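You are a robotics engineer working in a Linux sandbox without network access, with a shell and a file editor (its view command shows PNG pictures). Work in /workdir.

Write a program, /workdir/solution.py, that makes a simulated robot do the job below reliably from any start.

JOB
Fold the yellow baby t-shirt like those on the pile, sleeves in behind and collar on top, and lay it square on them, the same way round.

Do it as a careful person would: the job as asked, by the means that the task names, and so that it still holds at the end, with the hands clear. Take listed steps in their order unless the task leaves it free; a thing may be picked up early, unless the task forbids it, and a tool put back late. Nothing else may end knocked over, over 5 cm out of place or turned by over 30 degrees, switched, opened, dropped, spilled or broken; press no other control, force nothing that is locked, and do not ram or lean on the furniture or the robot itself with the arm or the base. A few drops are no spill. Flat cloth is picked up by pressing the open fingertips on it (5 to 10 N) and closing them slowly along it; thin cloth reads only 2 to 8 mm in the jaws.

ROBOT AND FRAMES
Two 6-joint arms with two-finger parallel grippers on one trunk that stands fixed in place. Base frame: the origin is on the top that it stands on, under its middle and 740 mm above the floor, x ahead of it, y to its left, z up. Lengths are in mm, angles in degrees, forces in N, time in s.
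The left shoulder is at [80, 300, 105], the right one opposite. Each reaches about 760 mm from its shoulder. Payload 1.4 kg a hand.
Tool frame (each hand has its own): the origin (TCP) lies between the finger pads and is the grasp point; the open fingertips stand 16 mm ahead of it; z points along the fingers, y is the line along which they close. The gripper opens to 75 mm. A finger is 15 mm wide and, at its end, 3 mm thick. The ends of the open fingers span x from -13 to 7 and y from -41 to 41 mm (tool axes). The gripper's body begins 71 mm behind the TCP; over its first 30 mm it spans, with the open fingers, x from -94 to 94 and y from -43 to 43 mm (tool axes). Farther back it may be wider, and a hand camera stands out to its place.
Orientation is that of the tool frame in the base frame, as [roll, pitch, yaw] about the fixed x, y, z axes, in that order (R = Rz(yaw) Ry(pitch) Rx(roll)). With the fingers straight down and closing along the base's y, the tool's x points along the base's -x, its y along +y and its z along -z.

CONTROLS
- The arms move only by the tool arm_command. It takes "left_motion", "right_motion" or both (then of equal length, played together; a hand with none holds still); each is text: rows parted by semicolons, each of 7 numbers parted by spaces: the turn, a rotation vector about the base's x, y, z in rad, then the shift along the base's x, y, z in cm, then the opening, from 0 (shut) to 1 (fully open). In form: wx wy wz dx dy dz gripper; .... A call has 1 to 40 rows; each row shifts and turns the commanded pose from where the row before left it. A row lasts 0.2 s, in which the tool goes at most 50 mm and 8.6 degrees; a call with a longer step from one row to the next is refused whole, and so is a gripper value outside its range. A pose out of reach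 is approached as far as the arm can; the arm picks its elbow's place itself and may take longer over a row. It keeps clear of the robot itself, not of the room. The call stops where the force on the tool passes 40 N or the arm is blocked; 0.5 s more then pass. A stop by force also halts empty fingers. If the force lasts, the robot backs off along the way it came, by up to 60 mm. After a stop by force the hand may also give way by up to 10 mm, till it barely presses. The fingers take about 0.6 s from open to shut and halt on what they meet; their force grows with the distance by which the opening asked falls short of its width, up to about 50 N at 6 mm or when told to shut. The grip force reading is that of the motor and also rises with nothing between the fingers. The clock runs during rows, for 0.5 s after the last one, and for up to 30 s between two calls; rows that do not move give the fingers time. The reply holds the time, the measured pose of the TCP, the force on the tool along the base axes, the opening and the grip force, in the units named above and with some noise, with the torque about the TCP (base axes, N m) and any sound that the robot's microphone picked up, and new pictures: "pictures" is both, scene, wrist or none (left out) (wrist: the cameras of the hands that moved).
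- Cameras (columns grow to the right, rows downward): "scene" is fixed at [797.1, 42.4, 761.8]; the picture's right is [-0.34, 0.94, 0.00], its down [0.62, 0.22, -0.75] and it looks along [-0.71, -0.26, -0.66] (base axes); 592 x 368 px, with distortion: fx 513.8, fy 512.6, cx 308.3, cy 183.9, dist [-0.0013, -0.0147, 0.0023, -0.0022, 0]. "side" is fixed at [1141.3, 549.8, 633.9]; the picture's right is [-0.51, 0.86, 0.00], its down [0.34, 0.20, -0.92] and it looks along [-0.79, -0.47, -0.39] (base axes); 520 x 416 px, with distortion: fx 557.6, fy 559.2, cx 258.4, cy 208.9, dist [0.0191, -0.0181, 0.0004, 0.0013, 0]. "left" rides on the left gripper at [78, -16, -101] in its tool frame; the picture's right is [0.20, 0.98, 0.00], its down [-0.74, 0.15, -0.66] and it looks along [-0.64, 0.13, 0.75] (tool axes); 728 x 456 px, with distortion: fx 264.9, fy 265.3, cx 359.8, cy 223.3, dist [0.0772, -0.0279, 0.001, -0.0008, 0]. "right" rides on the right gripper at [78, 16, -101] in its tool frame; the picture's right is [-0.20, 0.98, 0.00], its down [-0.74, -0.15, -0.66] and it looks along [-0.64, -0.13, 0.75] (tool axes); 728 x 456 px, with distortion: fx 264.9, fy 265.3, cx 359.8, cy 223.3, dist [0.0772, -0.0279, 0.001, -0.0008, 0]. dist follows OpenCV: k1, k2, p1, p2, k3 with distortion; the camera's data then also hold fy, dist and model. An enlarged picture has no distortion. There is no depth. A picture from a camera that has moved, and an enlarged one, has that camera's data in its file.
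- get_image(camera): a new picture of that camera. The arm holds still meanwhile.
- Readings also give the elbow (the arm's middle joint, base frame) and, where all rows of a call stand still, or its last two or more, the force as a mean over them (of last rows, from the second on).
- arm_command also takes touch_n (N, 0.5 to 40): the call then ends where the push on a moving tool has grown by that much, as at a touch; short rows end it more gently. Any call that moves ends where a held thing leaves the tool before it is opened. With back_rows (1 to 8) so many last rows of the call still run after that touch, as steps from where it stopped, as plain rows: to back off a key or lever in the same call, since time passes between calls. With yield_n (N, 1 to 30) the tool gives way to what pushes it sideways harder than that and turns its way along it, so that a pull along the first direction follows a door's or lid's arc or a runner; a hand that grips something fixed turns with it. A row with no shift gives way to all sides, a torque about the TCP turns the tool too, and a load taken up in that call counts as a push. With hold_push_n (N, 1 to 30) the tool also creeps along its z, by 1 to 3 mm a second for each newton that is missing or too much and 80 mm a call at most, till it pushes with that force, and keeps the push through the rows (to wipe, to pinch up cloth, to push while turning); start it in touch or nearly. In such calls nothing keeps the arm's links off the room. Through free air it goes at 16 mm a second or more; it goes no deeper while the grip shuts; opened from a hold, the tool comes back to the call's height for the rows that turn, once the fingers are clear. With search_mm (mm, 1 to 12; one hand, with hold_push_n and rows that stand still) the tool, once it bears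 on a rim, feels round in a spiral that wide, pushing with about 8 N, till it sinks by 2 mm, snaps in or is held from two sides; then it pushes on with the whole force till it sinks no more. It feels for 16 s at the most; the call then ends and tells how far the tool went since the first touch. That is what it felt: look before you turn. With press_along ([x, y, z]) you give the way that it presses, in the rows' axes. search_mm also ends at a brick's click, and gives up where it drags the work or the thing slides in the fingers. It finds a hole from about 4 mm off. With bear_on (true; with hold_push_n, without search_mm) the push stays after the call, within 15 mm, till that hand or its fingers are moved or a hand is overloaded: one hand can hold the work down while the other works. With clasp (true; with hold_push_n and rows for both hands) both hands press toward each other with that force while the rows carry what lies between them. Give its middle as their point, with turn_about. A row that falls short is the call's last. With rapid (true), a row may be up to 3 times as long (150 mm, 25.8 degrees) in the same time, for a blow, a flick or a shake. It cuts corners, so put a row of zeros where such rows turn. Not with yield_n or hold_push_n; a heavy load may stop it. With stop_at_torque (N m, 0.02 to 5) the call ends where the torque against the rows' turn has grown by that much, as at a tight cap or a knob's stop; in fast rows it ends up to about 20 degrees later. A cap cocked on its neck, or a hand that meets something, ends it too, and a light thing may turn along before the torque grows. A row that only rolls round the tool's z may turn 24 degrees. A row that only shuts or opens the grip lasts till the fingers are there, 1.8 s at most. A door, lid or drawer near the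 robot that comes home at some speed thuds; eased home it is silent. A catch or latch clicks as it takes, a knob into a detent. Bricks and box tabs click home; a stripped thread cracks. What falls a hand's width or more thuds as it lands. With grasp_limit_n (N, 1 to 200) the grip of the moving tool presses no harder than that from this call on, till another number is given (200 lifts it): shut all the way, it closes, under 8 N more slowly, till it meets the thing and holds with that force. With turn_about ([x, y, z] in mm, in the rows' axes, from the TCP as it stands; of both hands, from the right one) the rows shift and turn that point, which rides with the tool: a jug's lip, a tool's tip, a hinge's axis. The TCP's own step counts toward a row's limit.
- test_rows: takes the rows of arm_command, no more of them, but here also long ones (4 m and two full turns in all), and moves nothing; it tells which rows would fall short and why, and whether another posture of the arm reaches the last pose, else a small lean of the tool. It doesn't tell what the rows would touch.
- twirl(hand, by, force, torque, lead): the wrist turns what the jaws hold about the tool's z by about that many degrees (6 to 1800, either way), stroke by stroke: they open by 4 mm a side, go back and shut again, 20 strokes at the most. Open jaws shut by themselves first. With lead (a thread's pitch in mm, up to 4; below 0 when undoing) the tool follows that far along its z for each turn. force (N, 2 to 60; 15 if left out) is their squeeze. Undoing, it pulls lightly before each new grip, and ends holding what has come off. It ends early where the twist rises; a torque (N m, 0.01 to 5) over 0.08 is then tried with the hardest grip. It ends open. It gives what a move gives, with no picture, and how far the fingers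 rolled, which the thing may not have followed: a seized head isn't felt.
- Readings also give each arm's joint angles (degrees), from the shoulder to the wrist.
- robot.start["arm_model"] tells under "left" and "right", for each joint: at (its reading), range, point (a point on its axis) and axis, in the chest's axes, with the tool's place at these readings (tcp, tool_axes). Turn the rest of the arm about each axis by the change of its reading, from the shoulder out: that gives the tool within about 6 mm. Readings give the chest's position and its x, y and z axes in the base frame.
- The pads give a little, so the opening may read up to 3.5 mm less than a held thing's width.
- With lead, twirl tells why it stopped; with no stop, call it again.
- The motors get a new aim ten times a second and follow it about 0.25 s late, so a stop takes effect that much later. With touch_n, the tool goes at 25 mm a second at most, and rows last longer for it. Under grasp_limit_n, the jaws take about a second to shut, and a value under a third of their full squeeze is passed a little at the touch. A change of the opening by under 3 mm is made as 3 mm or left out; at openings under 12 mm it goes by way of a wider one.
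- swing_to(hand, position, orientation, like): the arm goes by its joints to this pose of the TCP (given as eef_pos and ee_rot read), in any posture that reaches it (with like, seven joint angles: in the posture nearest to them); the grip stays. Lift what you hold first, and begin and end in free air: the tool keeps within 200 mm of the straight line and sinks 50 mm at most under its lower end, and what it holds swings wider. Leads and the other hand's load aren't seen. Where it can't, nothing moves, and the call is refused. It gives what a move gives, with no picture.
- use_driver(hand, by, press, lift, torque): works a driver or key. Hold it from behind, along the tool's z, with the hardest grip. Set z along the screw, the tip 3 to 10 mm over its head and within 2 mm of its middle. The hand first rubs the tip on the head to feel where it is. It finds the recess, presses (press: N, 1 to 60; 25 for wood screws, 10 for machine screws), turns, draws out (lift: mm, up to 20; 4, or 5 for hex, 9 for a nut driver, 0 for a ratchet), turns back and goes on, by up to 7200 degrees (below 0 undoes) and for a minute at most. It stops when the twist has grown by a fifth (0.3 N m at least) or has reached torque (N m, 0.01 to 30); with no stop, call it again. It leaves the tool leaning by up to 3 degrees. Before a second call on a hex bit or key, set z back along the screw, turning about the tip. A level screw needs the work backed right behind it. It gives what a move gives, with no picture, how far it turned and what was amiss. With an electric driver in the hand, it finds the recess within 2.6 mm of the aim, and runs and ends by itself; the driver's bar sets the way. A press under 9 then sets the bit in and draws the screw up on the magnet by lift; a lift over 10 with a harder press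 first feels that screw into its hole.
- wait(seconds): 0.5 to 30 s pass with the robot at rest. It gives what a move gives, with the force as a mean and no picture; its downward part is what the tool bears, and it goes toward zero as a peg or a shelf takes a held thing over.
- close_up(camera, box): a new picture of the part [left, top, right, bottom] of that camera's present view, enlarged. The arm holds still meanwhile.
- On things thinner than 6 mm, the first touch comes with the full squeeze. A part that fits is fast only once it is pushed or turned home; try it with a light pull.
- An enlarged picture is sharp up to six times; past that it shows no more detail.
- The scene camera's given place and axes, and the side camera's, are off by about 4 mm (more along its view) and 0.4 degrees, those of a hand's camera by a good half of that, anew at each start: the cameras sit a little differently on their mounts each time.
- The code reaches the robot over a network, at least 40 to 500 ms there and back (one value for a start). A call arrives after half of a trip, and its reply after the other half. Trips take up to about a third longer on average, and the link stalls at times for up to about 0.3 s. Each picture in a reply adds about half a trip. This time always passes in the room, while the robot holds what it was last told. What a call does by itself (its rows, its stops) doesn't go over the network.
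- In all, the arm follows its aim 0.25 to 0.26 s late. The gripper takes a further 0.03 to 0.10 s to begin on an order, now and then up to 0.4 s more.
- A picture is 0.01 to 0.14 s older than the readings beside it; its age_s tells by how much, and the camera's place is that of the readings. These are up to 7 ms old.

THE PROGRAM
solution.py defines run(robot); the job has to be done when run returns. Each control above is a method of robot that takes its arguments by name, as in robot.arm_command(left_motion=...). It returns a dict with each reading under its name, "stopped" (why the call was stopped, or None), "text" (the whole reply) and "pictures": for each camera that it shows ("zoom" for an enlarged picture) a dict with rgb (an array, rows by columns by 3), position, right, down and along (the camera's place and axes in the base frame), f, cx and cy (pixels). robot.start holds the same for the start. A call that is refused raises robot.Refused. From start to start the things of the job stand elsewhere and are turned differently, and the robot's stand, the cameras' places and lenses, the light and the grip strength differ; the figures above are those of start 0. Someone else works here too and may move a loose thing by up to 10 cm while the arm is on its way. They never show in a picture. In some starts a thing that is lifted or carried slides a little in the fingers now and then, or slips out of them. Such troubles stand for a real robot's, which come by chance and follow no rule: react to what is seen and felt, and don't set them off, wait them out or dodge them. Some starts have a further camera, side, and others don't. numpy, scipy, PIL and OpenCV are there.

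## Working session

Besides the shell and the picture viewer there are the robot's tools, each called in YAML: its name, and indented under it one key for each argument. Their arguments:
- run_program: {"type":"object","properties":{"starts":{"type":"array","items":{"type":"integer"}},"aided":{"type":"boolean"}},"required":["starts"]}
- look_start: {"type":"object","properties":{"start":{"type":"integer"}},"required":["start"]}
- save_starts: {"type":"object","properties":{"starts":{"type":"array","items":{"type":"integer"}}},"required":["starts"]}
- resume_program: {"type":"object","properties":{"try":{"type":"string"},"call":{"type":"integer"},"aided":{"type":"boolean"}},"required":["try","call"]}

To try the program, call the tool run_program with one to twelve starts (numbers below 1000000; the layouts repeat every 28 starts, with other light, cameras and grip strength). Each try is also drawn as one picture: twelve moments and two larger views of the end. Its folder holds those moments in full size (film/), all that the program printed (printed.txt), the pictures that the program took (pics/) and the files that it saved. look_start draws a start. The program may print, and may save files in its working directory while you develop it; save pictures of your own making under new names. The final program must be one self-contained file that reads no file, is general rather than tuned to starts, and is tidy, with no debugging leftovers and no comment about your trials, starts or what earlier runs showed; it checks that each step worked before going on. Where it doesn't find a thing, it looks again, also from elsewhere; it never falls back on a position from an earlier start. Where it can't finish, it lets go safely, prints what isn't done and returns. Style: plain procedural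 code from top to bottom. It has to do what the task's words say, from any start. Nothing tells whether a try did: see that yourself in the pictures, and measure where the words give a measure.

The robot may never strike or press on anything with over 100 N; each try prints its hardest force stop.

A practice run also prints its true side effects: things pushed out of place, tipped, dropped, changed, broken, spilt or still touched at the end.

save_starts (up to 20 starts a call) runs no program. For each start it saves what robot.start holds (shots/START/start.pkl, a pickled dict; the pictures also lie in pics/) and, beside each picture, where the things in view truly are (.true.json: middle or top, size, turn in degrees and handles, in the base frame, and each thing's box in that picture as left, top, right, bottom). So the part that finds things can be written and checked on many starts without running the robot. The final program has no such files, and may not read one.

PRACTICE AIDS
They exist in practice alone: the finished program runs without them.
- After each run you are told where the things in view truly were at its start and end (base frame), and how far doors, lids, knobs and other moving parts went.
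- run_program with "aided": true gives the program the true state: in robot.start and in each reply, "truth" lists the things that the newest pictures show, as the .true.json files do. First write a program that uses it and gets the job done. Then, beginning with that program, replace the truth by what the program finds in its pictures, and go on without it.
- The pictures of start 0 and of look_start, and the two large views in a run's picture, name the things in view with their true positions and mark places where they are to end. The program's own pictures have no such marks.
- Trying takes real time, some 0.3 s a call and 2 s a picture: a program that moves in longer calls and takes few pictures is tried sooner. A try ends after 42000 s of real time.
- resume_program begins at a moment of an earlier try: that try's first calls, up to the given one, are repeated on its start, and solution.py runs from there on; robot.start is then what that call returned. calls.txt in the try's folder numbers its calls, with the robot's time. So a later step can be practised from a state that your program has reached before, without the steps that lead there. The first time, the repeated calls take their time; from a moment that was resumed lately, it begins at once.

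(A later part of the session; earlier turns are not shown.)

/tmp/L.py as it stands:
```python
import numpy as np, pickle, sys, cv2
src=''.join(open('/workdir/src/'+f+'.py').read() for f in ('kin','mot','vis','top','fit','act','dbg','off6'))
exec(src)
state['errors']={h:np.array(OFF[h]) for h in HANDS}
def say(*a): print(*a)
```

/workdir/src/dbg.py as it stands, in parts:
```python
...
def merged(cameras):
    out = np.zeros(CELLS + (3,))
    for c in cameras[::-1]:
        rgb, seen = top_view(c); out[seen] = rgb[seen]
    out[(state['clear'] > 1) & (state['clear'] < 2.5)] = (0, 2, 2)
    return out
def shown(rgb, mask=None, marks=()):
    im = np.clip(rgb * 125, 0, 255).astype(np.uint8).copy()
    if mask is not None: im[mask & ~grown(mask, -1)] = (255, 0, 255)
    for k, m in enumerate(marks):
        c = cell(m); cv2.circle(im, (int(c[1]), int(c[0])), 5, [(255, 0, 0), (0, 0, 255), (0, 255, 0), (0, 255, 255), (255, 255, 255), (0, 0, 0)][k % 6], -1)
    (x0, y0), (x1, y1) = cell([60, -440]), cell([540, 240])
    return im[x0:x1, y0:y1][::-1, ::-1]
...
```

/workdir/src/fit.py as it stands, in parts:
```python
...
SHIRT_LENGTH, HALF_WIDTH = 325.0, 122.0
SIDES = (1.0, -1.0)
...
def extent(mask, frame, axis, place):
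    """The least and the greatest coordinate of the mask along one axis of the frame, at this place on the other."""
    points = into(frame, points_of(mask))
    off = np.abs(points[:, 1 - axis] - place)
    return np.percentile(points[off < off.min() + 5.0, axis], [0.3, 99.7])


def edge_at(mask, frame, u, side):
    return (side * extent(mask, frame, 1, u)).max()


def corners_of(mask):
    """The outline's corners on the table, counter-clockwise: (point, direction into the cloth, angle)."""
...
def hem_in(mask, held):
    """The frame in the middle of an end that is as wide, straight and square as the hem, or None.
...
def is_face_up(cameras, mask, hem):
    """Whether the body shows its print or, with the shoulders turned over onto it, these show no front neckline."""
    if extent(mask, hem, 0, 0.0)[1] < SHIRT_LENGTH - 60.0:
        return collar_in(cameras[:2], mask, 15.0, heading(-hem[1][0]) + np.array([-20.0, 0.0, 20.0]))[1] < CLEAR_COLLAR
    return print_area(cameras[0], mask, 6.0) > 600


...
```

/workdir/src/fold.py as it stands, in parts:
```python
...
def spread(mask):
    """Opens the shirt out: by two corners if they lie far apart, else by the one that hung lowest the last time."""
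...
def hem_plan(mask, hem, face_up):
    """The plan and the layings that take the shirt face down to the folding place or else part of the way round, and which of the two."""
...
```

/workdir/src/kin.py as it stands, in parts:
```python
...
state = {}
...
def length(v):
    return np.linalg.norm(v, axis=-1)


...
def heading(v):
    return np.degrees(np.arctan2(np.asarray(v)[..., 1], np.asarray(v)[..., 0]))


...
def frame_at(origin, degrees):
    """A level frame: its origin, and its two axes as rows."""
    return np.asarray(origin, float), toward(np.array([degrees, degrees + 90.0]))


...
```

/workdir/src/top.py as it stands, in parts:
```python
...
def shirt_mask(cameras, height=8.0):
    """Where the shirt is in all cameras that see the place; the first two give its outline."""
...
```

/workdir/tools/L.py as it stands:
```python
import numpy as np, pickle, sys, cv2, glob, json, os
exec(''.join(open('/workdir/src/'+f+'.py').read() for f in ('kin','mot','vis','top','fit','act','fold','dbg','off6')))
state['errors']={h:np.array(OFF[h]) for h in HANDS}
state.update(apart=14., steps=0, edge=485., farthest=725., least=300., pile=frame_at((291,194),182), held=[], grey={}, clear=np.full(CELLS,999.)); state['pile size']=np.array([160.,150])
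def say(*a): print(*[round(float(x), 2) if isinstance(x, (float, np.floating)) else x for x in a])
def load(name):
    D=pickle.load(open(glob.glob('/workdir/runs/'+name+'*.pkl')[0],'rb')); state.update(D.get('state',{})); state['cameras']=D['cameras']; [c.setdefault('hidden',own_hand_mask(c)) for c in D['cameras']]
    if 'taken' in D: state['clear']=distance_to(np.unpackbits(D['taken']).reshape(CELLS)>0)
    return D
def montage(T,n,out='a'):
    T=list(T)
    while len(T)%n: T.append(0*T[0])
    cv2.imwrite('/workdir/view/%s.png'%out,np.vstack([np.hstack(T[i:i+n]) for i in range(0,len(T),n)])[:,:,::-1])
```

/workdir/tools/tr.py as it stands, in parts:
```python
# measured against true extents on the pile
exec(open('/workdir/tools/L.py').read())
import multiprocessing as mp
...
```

View /workdir/view/a.png

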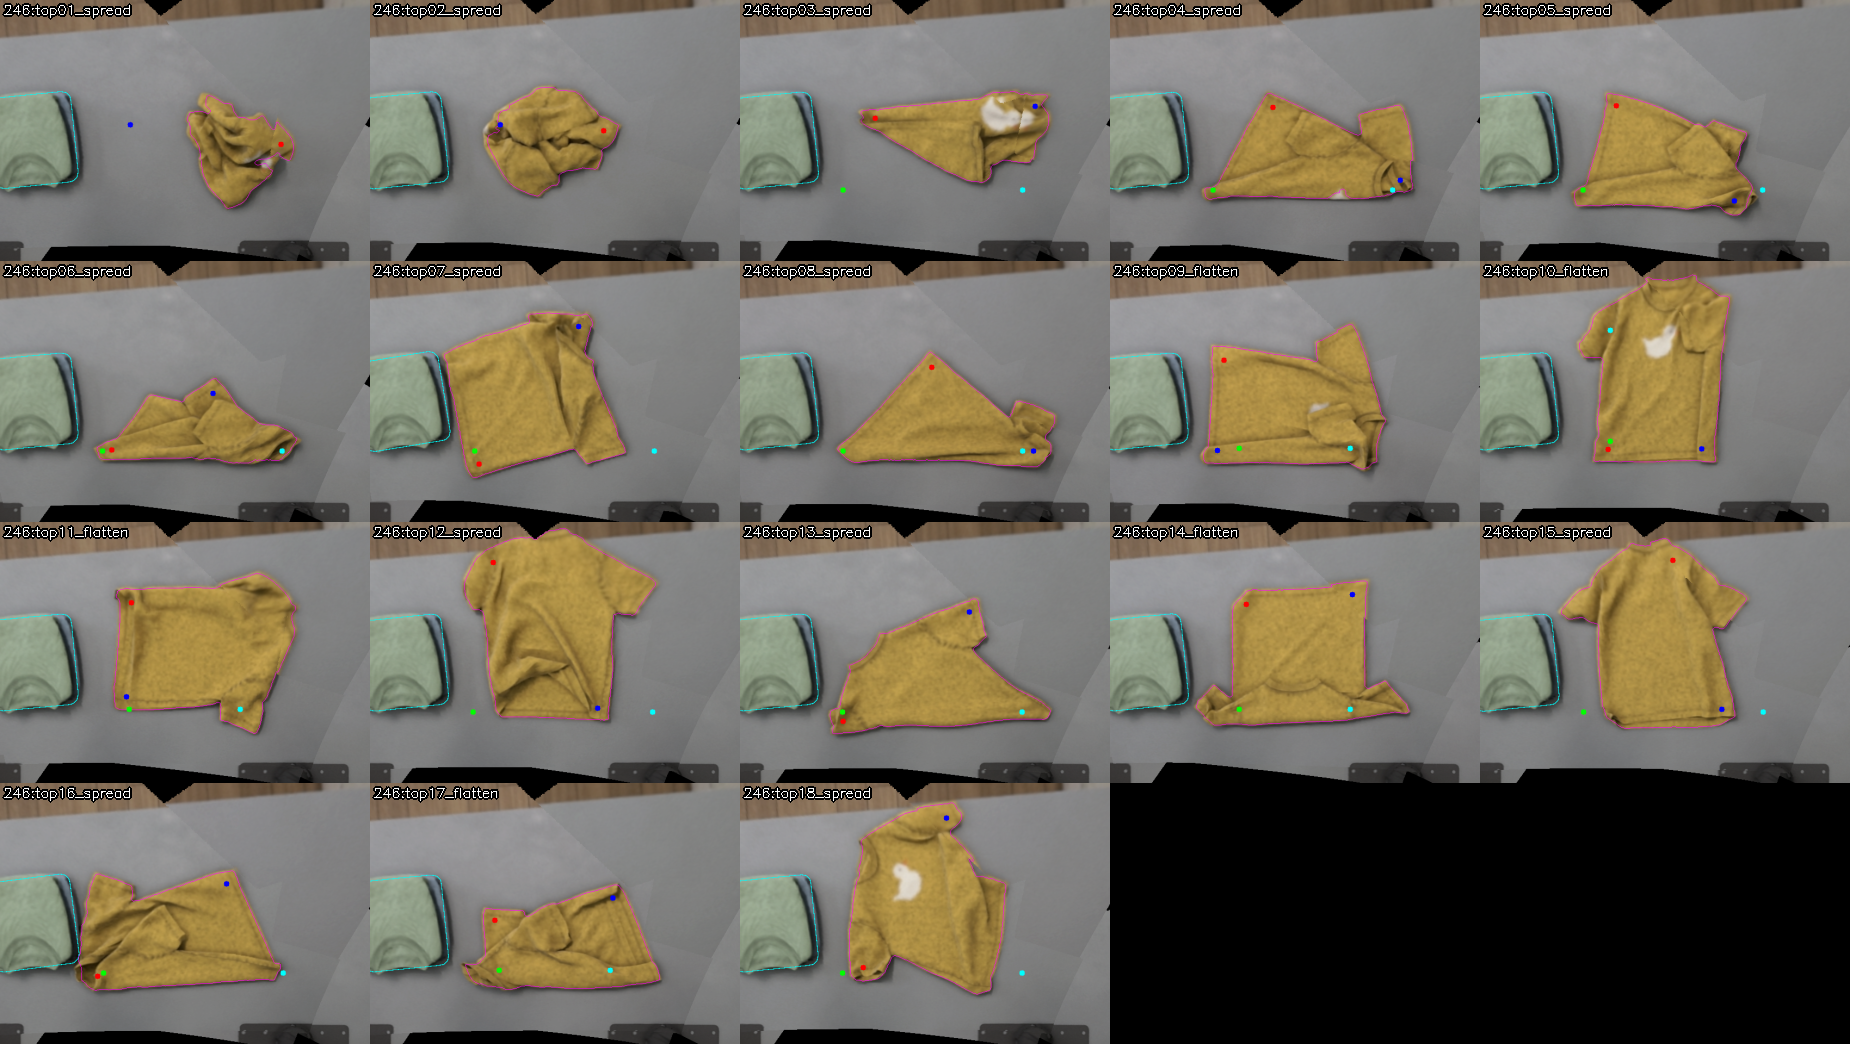

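```bash
cd /workdir; cat src/fit.py
```

```text
# ---------------------------------------------------------------- shapes

# The flat t-shirt as (u, v): u runs from the hem to the collar, v from the middle to the side.
SHIRT_LENGTH, HALF_WIDTH = 325.0, 122.0
SIDES = (1.0, -1.0)
PILE_HEIGHT = 40.0
CLEAR_COLLAR = 0.7


def box(frame, u, v):
    """The cells between these limits of a frame's two coordinates."""
    corners = out_of(frame, [(u[0], v[0]), (u[1], v[0]), (u[1], v[1]), (u[0], v[1])]) - CORNER
    return cv2.fillConvexPoly(np.zeros(CELLS, np.uint8), np.round(8 * corners[:, ::-1]).astype(np.int32), 1, shift=3) > 0


def extent(mask, frame, axis, place):
    """The least and the greatest coordinate of the mask along one axis of the frame, at this place on the other."""
    points = into(frame, points_of(mask))
    off = np.abs(points[:, 1 - axis] - place)
    return np.percentile(points[off < off.min() + 5.0, axis], [0.3, 99.7])


def edge_at(mask, frame, u, side):
    return (side * extent(mask, frame, 1, u)).max()


def corners_of(mask):
    """The outline's corners on the table, counter-clockwise: (point, direction into the cloth, angle)."""
    rim = max(cv2.findContours(mask.astype(np.uint8), cv2.RETR_EXTERNAL, cv2.CHAIN_APPROX_NONE)[0], key=len)
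    rim = ndimage.gaussian_filter1d(rim[:, 0, ::-1] + CORNER, 2.0, axis=0, mode="wrap")
    before, after = unit(np.roll(rim, 40, 0) - rim), unit(np.roll(rim, -40, 0) - rim)
    angles = (heading(before) - heading(after)) % 360.0
    sharpest = (angles == ndimage.minimum_filter1d(angles, 61, mode="wrap")) & (angles < 150.0)
    return [(rim[i], unit(before[i] + after[i]), angles[i]) for i in np.flatnonzero(sharpest & (rim[:, 0] < state["edge"] + 8.0))]


def hem_in(mask, held):
    """The frame in the middle of an end that is as wide, straight and square as the hem, or None.

    An end between the places where the hands have let go needs to fit less well.
    """
    found = []
    for (a, _, one), (b, _, other) in itertools.permutations(corners_of(mask), 2):
        if abs(length(a - b) / 2 - HALF_WIDTH + 8.0) < 18.0 and max(abs(one - 93.0), abs(other - 93.0)) < 35.0:
            frame = frame_at((a + b) / 2, heading(b - a) + 90.0)
            bends = [extent(mask, frame, 0, v)[0] for v in (-75.0, -25.0, 25.0, 75.0)]
            sides = [edge_at(mask, frame, u, side) - HALF_WIDTH + 4.0 for u in (35.0, 75.0) for side in SIDES]
            slope, start = np.polyfit((-75.0, -25.0, 25.0, 75.0), bends, 1)
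            known = len(held) == 2 and length(np.mean(held, 0) - frame[0]) < 50.0
            found.append((max(np.abs(bends).max(), 0.7 * np.abs(sides).max()) - 8.0 * known,
                          frame_at(out_of(frame, (start, 0.0)), heading(frame[1][0]) - np.degrees(slope))))
    misfit, frame = min(found, key=lambda hem: hem[0], default=(np.inf, None))
    return frame if misfit < 20.0 and mask.sum() > 42000 else None


def neck_in(mask, frame):
    """How far beside the axis of the hem's frame the middle between the collar's two points lies."""
    ends = ndimage.grey_closing([extent(mask, frame, 0, v)[1] for v in np.arange(-84.0, 85.0, 2.0)], 13)
    peaks = 2.0 * ends[7:-7] - ends[:-14] - ends[14:]
    return 2.0 * np.argmax(peaks[:-42] + peaks[42:]) - 28.0


def print_area(camera, mask, height):
    """How much of the white print on the chest shows."""
    rgb, seen = top_view(camera, height)
    return (grown(mask, -3) & seen & ~is_yellow(rgb) & (rgb[..., 1] > 0.9)).sum()


def is_face_up(cameras, mask, hem):
    """Whether the body shows its print or, with the shoulders turned over onto it, these show no front neckline."""
    if extent(mask, hem, 0, 0.0)[1] < SHIRT_LENGTH - 60.0:
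        return collar_in(cameras[:2], mask, 15.0, heading(-hem[1][0]) + np.array([-20.0, 0.0, 20.0]))[1] < CLEAR_COLLAR
    return print_area(cameras[0], mask, 6.0) > 600


def table_edge(camera):
    """How far ahead the table's grey top ends."""
    rgb, seen = top_view(camera, 0.0)
    (x0, y0), (_, y1) = cell([350.0, -300.0]), cell([350.0, 40.0])
    grey = np.abs(np.log(rgb[..., 0] / rgb[..., 2])) < 0.18
    bare = seen & ~is_yellow(rgb)
    other = (bare & ~grey)[x0:, y0:y1].sum(1) > (bare & grey)[x0:, y0:y1].sum(1) + 10
    return min(350.0 + np.argmax(np.r_[other, True]), FARTHEST)


def basket_cells(camera):
    """The cells within a bright rim that stands on the table."""
    rgb, seen = top_view(camera, 54.0)
    light = np.log(cv2.GaussianBlur(rgb[..., 0], (0, 0), 2.0))
    rim = (cv2.morphologyEx(light, cv2.MORPH_GRADIENT, disc(4)) > 0.18) & (light > 0.15)
    rim &= grown(seen, -6) & (distance_to(cloth_in(camera, 54.0)[0]) > 10.0)
    rim[cell([state["edge"] - 45.0, 0.0])[0]:] = False
    found = np.zeros(CELLS, bool)
    labels, count = ndimage.label(distance_to(rim) < 24.0)
    for label in range(1, count + 1):
        hull = cv2.convexHull(cv2.findNonZero((rim & (labels == label)).astype(np.uint8)))
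        if cv2.contourArea(hull) > 6000:
            inside = cv2.fillConvexPoly(np.zeros(CELLS, np.uint8), hull, 1) > 0
            found |= inside & (1.015 < np.median(rgb[inside, 0] / rgb[inside, 1]) < 1.15)
    return found


def pile_cells(camera):
    """The cells of the pile's pale green top in a camera's view, and those in which it would show."""
    rgb, seen = top_view(camera, PILE_HEIGHT - 12.0)
    red, green, blue = np.moveaxis(cv2.GaussianBlur(rgb, (0, 0), 1.5), -1, 0)
    seen = seen & ~grown(is_yellow(rgb), 5)
    return grown(grown((green > 1.04 * red) & (green > 1.04 * blue) & (green > 0.5) & seen, -3), 3), seen


def fitted_box(votes, size, frame, inertia=0.0):
    """The frame near this one in which a box of that size gathers the most votes; each mm or degree of change costs inertia."""
    def cost(x):
        return inertia * length(x - start) - votes[box(frame_at(x[:2], x[2]), *np.outer(size, (-0.5, 0.5)))].sum()

    start = np.r_[frame[0], heading(frame[1][0])]
    simplex = start + np.vstack([np.zeros(3), np.diag([15.0, 15.0, 5.0])])
    fit = minimize(cost, start, method="Nelder-Mead", options=dict(initial_simplex=simplex, xatol=0.3, fatol=10.0))
    return frame_at(fit.x[:2], fit.x[2])


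def pile_in(camera):
    """The frame in the middle of the pile, pointing to its collar, and its length and width; None unless all of it shows."""
    found, seen = pile_cells(camera)
    found = ndimage.binary_fill_holes(largest(grown(grown(found, 6), -6)))
    if not 15000 < found.sum() < 36000 or (grown(found, 4) & ~seen).sum() > 300:
        return None
    middle, _, turn = cv2.minAreaRect(points_of(found).astype(np.float32))
    light = cv2.GaussianBlur(np.log(top_view(camera, PILE_HEIGHT - 2.0)[0].sum(2)), (0, 0), 2.0)
    grooves = np.maximum(cv2.morphologyEx(light, cv2.MORPH_BLACKHAT, disc(11)) - 0.03, 1e-6) * grown(found, -12)
    collar = heading(ndimage.center_of_mass(grooves) + CORNER - middle)
    frame = frame_at(middle, turn + 90.0 * np.round(wrap(collar - turn) / 90.0))
    size = np.sqrt(12.0) * into(frame, points_of(found)).std(0)
    return fitted_box(2.0 * found - 1.0, size, frame), size


def arc(radius, facing, span):
    """A filter that averages over an arc about its middle."""
    kernel = np.zeros((121, 121), np.float32)
    np.add.at(kernel, tuple(np.round(60 + radius * toward(facing + np.linspace(-span, span, 200))).astype(int).T), 1 / 200)
    return kernel


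def collar_in(cameras, mask, height, facings):
    """The frame in the middle of a front neckline within the mask, pointing away from the chest, and how clear it is."""
    (x0, y0), (x1, y1) = cell(points_of(mask).min(0) - 20.0), cell(points_of(mask).max(0) + 20.0)
    found = []
    for camera in cameras:
        rgb, seen = top_view(camera, height)
        light = cv2.GaussianBlur(np.log(rgb[x0:x1, y0:y1, :2].sum(2)), (0, 0), 1.0)
        lines = np.clip(cv2.morphologyEx(light, cv2.MORPH_BLACKHAT, disc(5)) / 0.12, 0.0, 1.0) * (grown(mask, -2) & seen)[x0:x1, y0:y1]
        thick = cv2.GaussianBlur(cv2.dilate(lines, disc(1)), (0, 0), 1.0)
        for facing in facings:
            seam = arc(50.5, facing + 180.0, 80.0) + 0.4 * arc(38.5, facing + 180.0, 80.0) - arc(60.0, facing + 180.0, 80.0)
            score = cv2.filter2D(thick, -1, seam, borderType=cv2.BORDER_CONSTANT)
            found.append((frame_at(CORNER + (x0, y0) + np.unravel_index(score.argmax(), score.shape), facing), score.max()))
    return max(found, key=lambda collar: collar[1])
```

```bash
cd /workdir; cat > /tmp/x.py <<'EOF'
exec(open('/workdir/tools/L.py').read())
import multiprocessing as mp
keep=zoom=say=lambda *a:None
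def hem2(mask, held):
    found = []
    for (a, _, one), (b, _, other) in itertools.permutations(corners_of(mask), 2):
        if 175<length(a - b)<268 and max(abs(one - 93.0), abs(other - 93.0)) < 38.0:
            frame = frame_at((a + b) / 2, heading(b - a) + 90.0)
            bends = [extent(mask, frame, 0, v)[0] for v in (-70.0, -25.0, 25.0, 70.0)]
            sides = [edge_at(mask, frame, u, side) - HALF_WIDTH + 4.0 for u in (35.0, 75.0) for side in SIDES]
            known = len(held) == 2 and length(np.mean(held, 0) - frame[0]) < 50.0
            found.append((max(np.abs(bends).max(), 0.7 * np.abs(sides).max()) - 8.0 * known,frame,length(a-b),a,b))
    return min(found, key=lambda hem: hem[0], default=(np.inf, None))
def job(f):
    D=load(f[14:-4]); m=shirt_mask(D['cameras'],8.)
    if m.sum()<42000: return 0
    h=hem_in(m,state['held']); r=hem2(m,state['held'])
    if r[0]>30: return 1
    im=np.ascontiguousarray(shown(merged(D['cameras']),None,r[3:5])[:,60:]); im=cv2.resize(im,None,fx=.42,fy=.42,interpolation=cv2.INTER_AREA)
    s=''
    if h: s='PLAN' if hem_plan(m,h,is_face_up(D['cameras'],m,h)) else 'NOPLAN'
    cv2.putText(im,'%s m%d w%d %s'%(f.split('start')[1][:9].replace('top',''),r[0],r[2],s),(3,12),0,0.45,(255,255,255),1); return r[0],im
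R=mp.Pool(2).map(job,[f for f in sorted(glob.glob('/workdir/runs/07[0126]*/top*spread.pkl')) if 'start238' not in f])
T=sorted([r for r in R if type(r)==tuple],key=lambda r:r[0]); print(len(R),R.count(0) if 0 else sum(r is 0 for r in R),len(T)); montage([t[1] for t in T][:42],7)
EOF
time python3 /tmp/x.py 2>&1 | tail -1
```

```text
305 210 43
real	3m28.476s
user	6m42.596s
sys	0m1.800s
```

View /workdir/view/a.png

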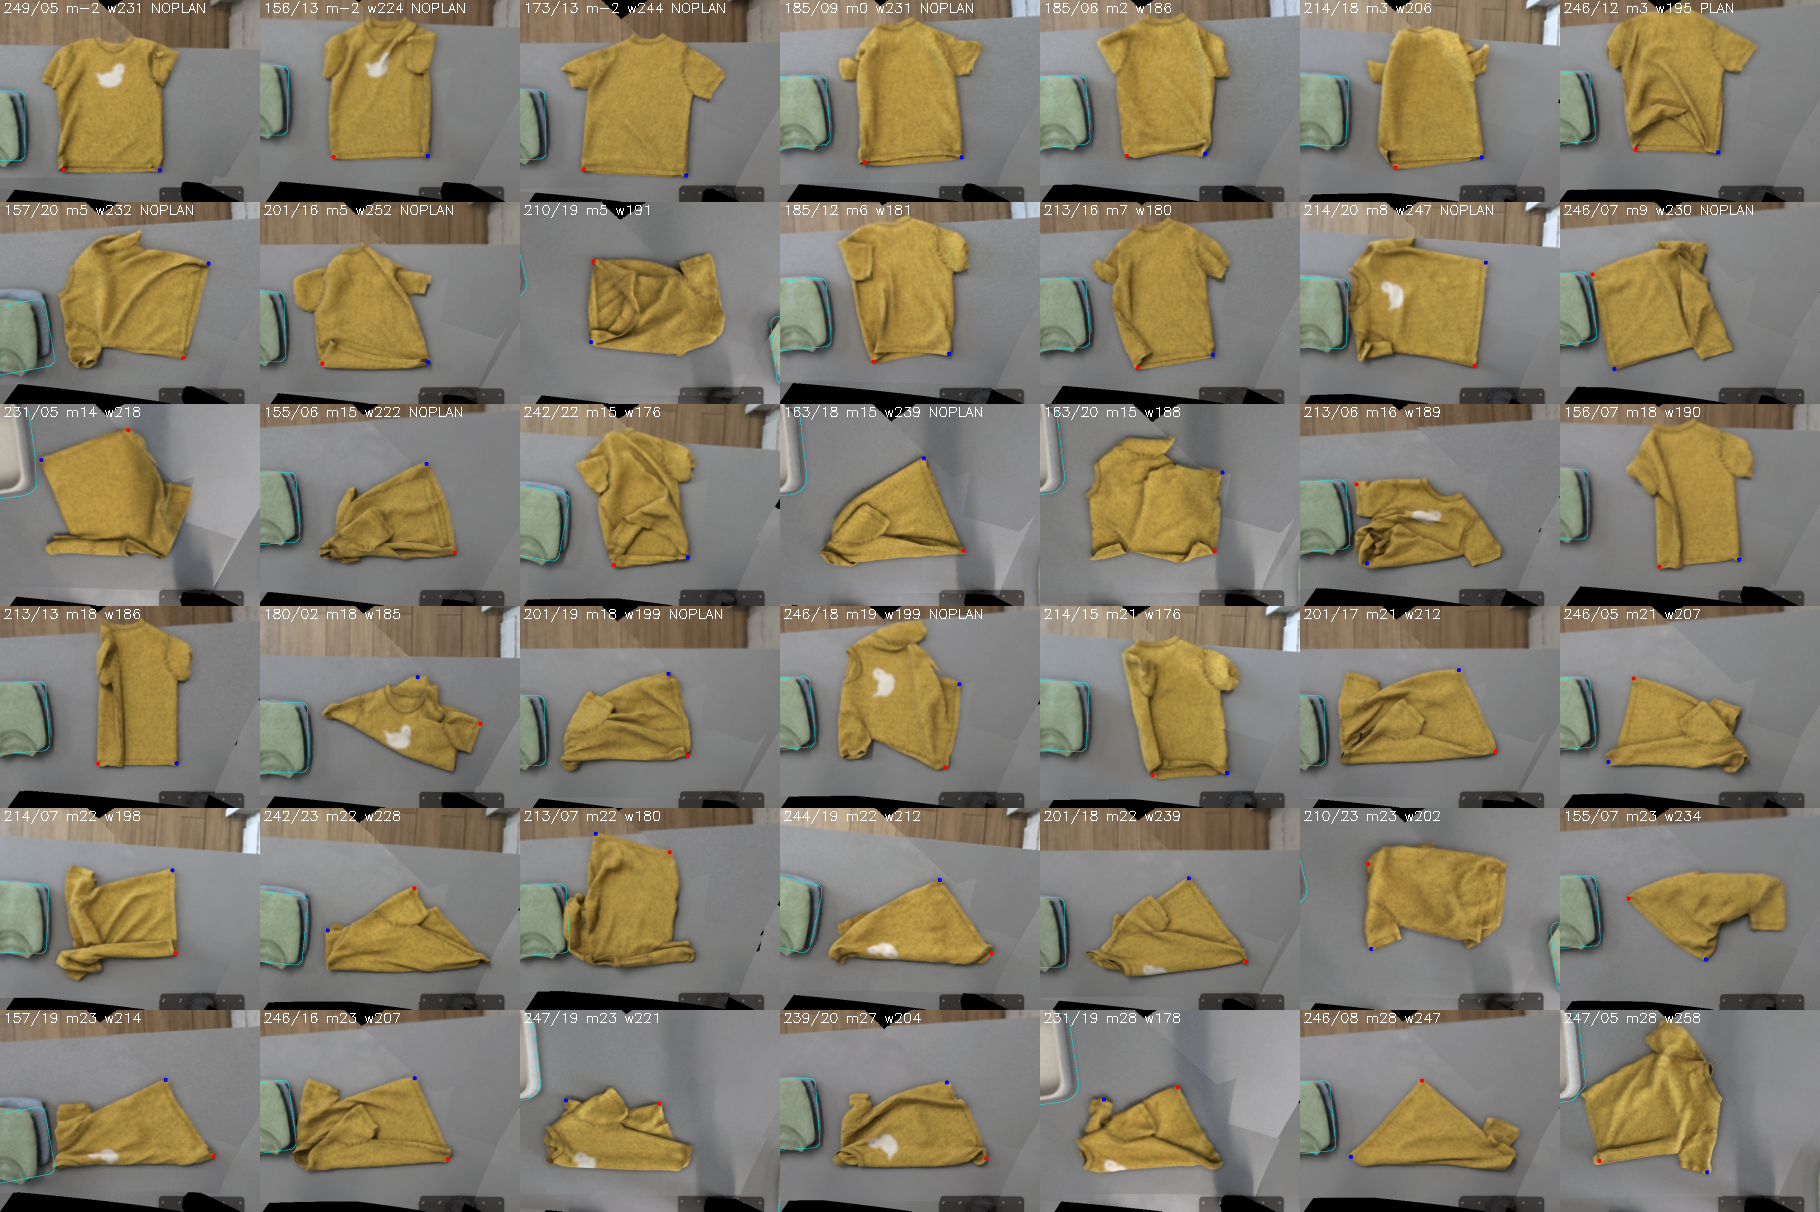

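```bash
cd /workdir; for r in 243 247; do awk '/KEPT top.._stack/{f=1} f{print} f&&/^RESULT/{exit}' runs/076_start$r/log.txt | cut -c1-220; done; sed -n '/^def stack/,/^def run/p' src/fold.py | head -5
```

```text
KEPT top10_stack t 292.3 area 27250 cost 3 [[[238, -99, 16], [276, 8, 9], [311, 24, 20], [254, -66, 5]], [216, -30, 2], 36] {1: [139, -537, -86], 0: [135, -535, -88]}
  t297.2 real2457 n15 l [339 386 276] lag[0 4 2] F[1 1 2] w56.4/0 | r [387 -62  99] lag[ 0 -1  0] F[-4 -2 -2] w55.6/0  
  gone [6 6] 104 145
  t298.7 real2458 n2 r [383 -67  52] lag[ 4  3 -3] F[-1 -1  0] w55.6/0  
  t299.8 real2462 n2 r [386 -63   8] lag[ 4  2 -3] F[-1  0  0] w55.6/0  
  t302.6 real2493 n10 r [374 -60  -1] lag[-8  1 -5] F[ 3  1 11] w5.1/10 PUSH 
  t311.1 real2601 n39 r [  91 -537   86] lag[-1  1 -2] F[ 1  3 -2] w4.6/7  
  pile now [ 117. -527.] -0.11 {1: [121, -539, -92], 0: [131, -536, -89]}
  t313.9 real2638 n4 r [  77 -538   85] lag[-2  1 -1] F[1 1 0] w4.6/6  
  t315.0 real2650 n1 r [  64 -536   69] lag[-1 -2 -1] F[1 0 0] w4.6/6  
  t316.7 real2671 n5 r [  27 -545  131] lag[1 4 2] F[2 1 0] w35.9/0  
  held True
SQUARE 14.75 4.14
  t319.6 real2676 n10 l [338 390 275] lag[1 0 2] F[-2  0 -3] w0.0/43 | r [  11 -551  129] lag[-1  2 -1] F[-2 -2  1] w0.0/43  
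  t321.4 real2678 n4 r [  10 -542   31] lag[-1 -5 -3] F[1 0 1] w0.0/42  
  t322.9 real2687 n4 r [  47 -541   27] lag[ 3 -4  1] F[-3 -1  1] w0.0/43  
  t323.8 real2692 n1 r [  23 -547   28] lag[1 0 1] F[2 2 0] w0.0/43  
  t325.6 real2694 n5 r [  22 -548  100] lag[2 1 4] F[ 0 -1 -1] w0.0/43  
  held False
  t330.7 real2701 n22 l [322 300 370] lag[-2 -3 -1] F[0 1 1] w0.0/43 | r [ 202 -567  330] lag[ 0 -3  1] F[ 0 -1 -2] w0.0/42  
  t335.1 real2709 n17 l [368   8 434] lag[-1  0 -1] F[-2  0 -4] w0.0/43 | r [ 356 -163  388] lag[0 1 2] F[-1  0 -1] w0.0/43  
PACKET [  62. -533.] -1.21 [178. 166.] 0.91
RESULT [-8. 12.  0.  3.] faults [ 83.  36.   8.  52.  48.  41.  58.  48.  48. 142.   0.]
KEPT top14_stack t 428.1 area 21167 cost 3 [[[244, -92, 5], [266, -29, 12], [298, -7, 17], [337, -29, 9]], [242, -48, 4], 40] {1: [100, -519, -91], 0: [96, -516, -93]}
  t433.0 real3011 n15 l [298 393 288] lag[-1  3  0] F[1 1 2] w55.8/0 | r [395 -64 102] lag[ 1 -2 -2] F[0 0 0] w56.4/0  
  gone [ 3 -3] 87 87
  t434.5 real3014 n2 r [391 -68  51] lag[ 4  2 -2] F[-1  0  1] w56.4/0  
  t435.7 real3019 n2 r [396 -67   7] lag[ 3  2 -2] F[0 0 2] w56.4/0  
  t438.4 real3063 n10 r [379 -63  -4] lag[-3  1 -5] F[ 2  1 11] w6.6/10 PUSH 
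  t447.2 real3207 n40 r [  51 -515   83] lag[0 2 1] F[ 1  2 -1] w5.6/5  
  pile now [  85. -519.] 5.72 {1: [100, -519, -91], 0: [96, -516, -93]}
  t450.1 real3257 n4 r [  43 -514   83] lag[0 1 1] F[ 1  1 -2] w5.6/5  
  t451.1 real3272 n1 r [  30 -512   69] lag[ 1 -1 -1] F[0 0 1] w5.6/4  
  t452.9 real3293 n5 r [  -7 -516  131] lag[2 4 2] F[ 2  1 -2] w35.6/0  
  held True
SQUARE 9.12 5.4
  t455.9 real3301 n10 l [296 395 287] lag[1 1 1] F[-1  0 -1] w0.0/39 | r [ -22 -521  128] lag[-2  3  0] F[2 0 0] w0.0/38  
  t457.7 real3303 n4 r [ -23 -514   29] lag[-1 -4 -2] F[ 0 -1  2] w0.0/38  
  t459.4 real3313 n4 r [   8 -516   27] lag[ 3 -2  2] F[-3 -2 -1] w0.0/39  
  t460.3 real3319 n1 r [ -16 -519   27] lag[1 1 2] F[2 1 1] w0.0/38  
  t462.2 real3322 n5 r [ -16 -518  100] lag[2 0 4] F[ 0 -1 -1] w0.0/38  
  held False
  t467.4 real3331 n22 l [278 308 381] lag[-1 -4 -1] F[ 1 -1  1] w0.0/39 | r [ 202 -573  326] lag[ 0 -2  3] F[ 2 -1  2] w0.0/38  
  t471.9 real3337 n17 l [323  16 442] lag[ 1 -1  2] F[0 0 2] w0.0/38 | r [ 356 -168  387] lag[1 1 0] F[-1  0 -2] w0.0/38  
PACKET [  18. -500.] -11.23 [172. 143.] 0.96
RESULT [ 5.  2. -5.  0.] faults [34. 21. 32. 23. 92. 17. 37. 54. 25. 61.  0.]
def stack(long):
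    """Brings the packet onto the pile, by one hand where two do not reach, and lays it again till it is neat and square there."""
    floor, way = 0.0, TURNED
    cameras, mask, packet, size = find_packet(floor, way)
    for good_enough in (0.8, 0.85, 1.0):
```

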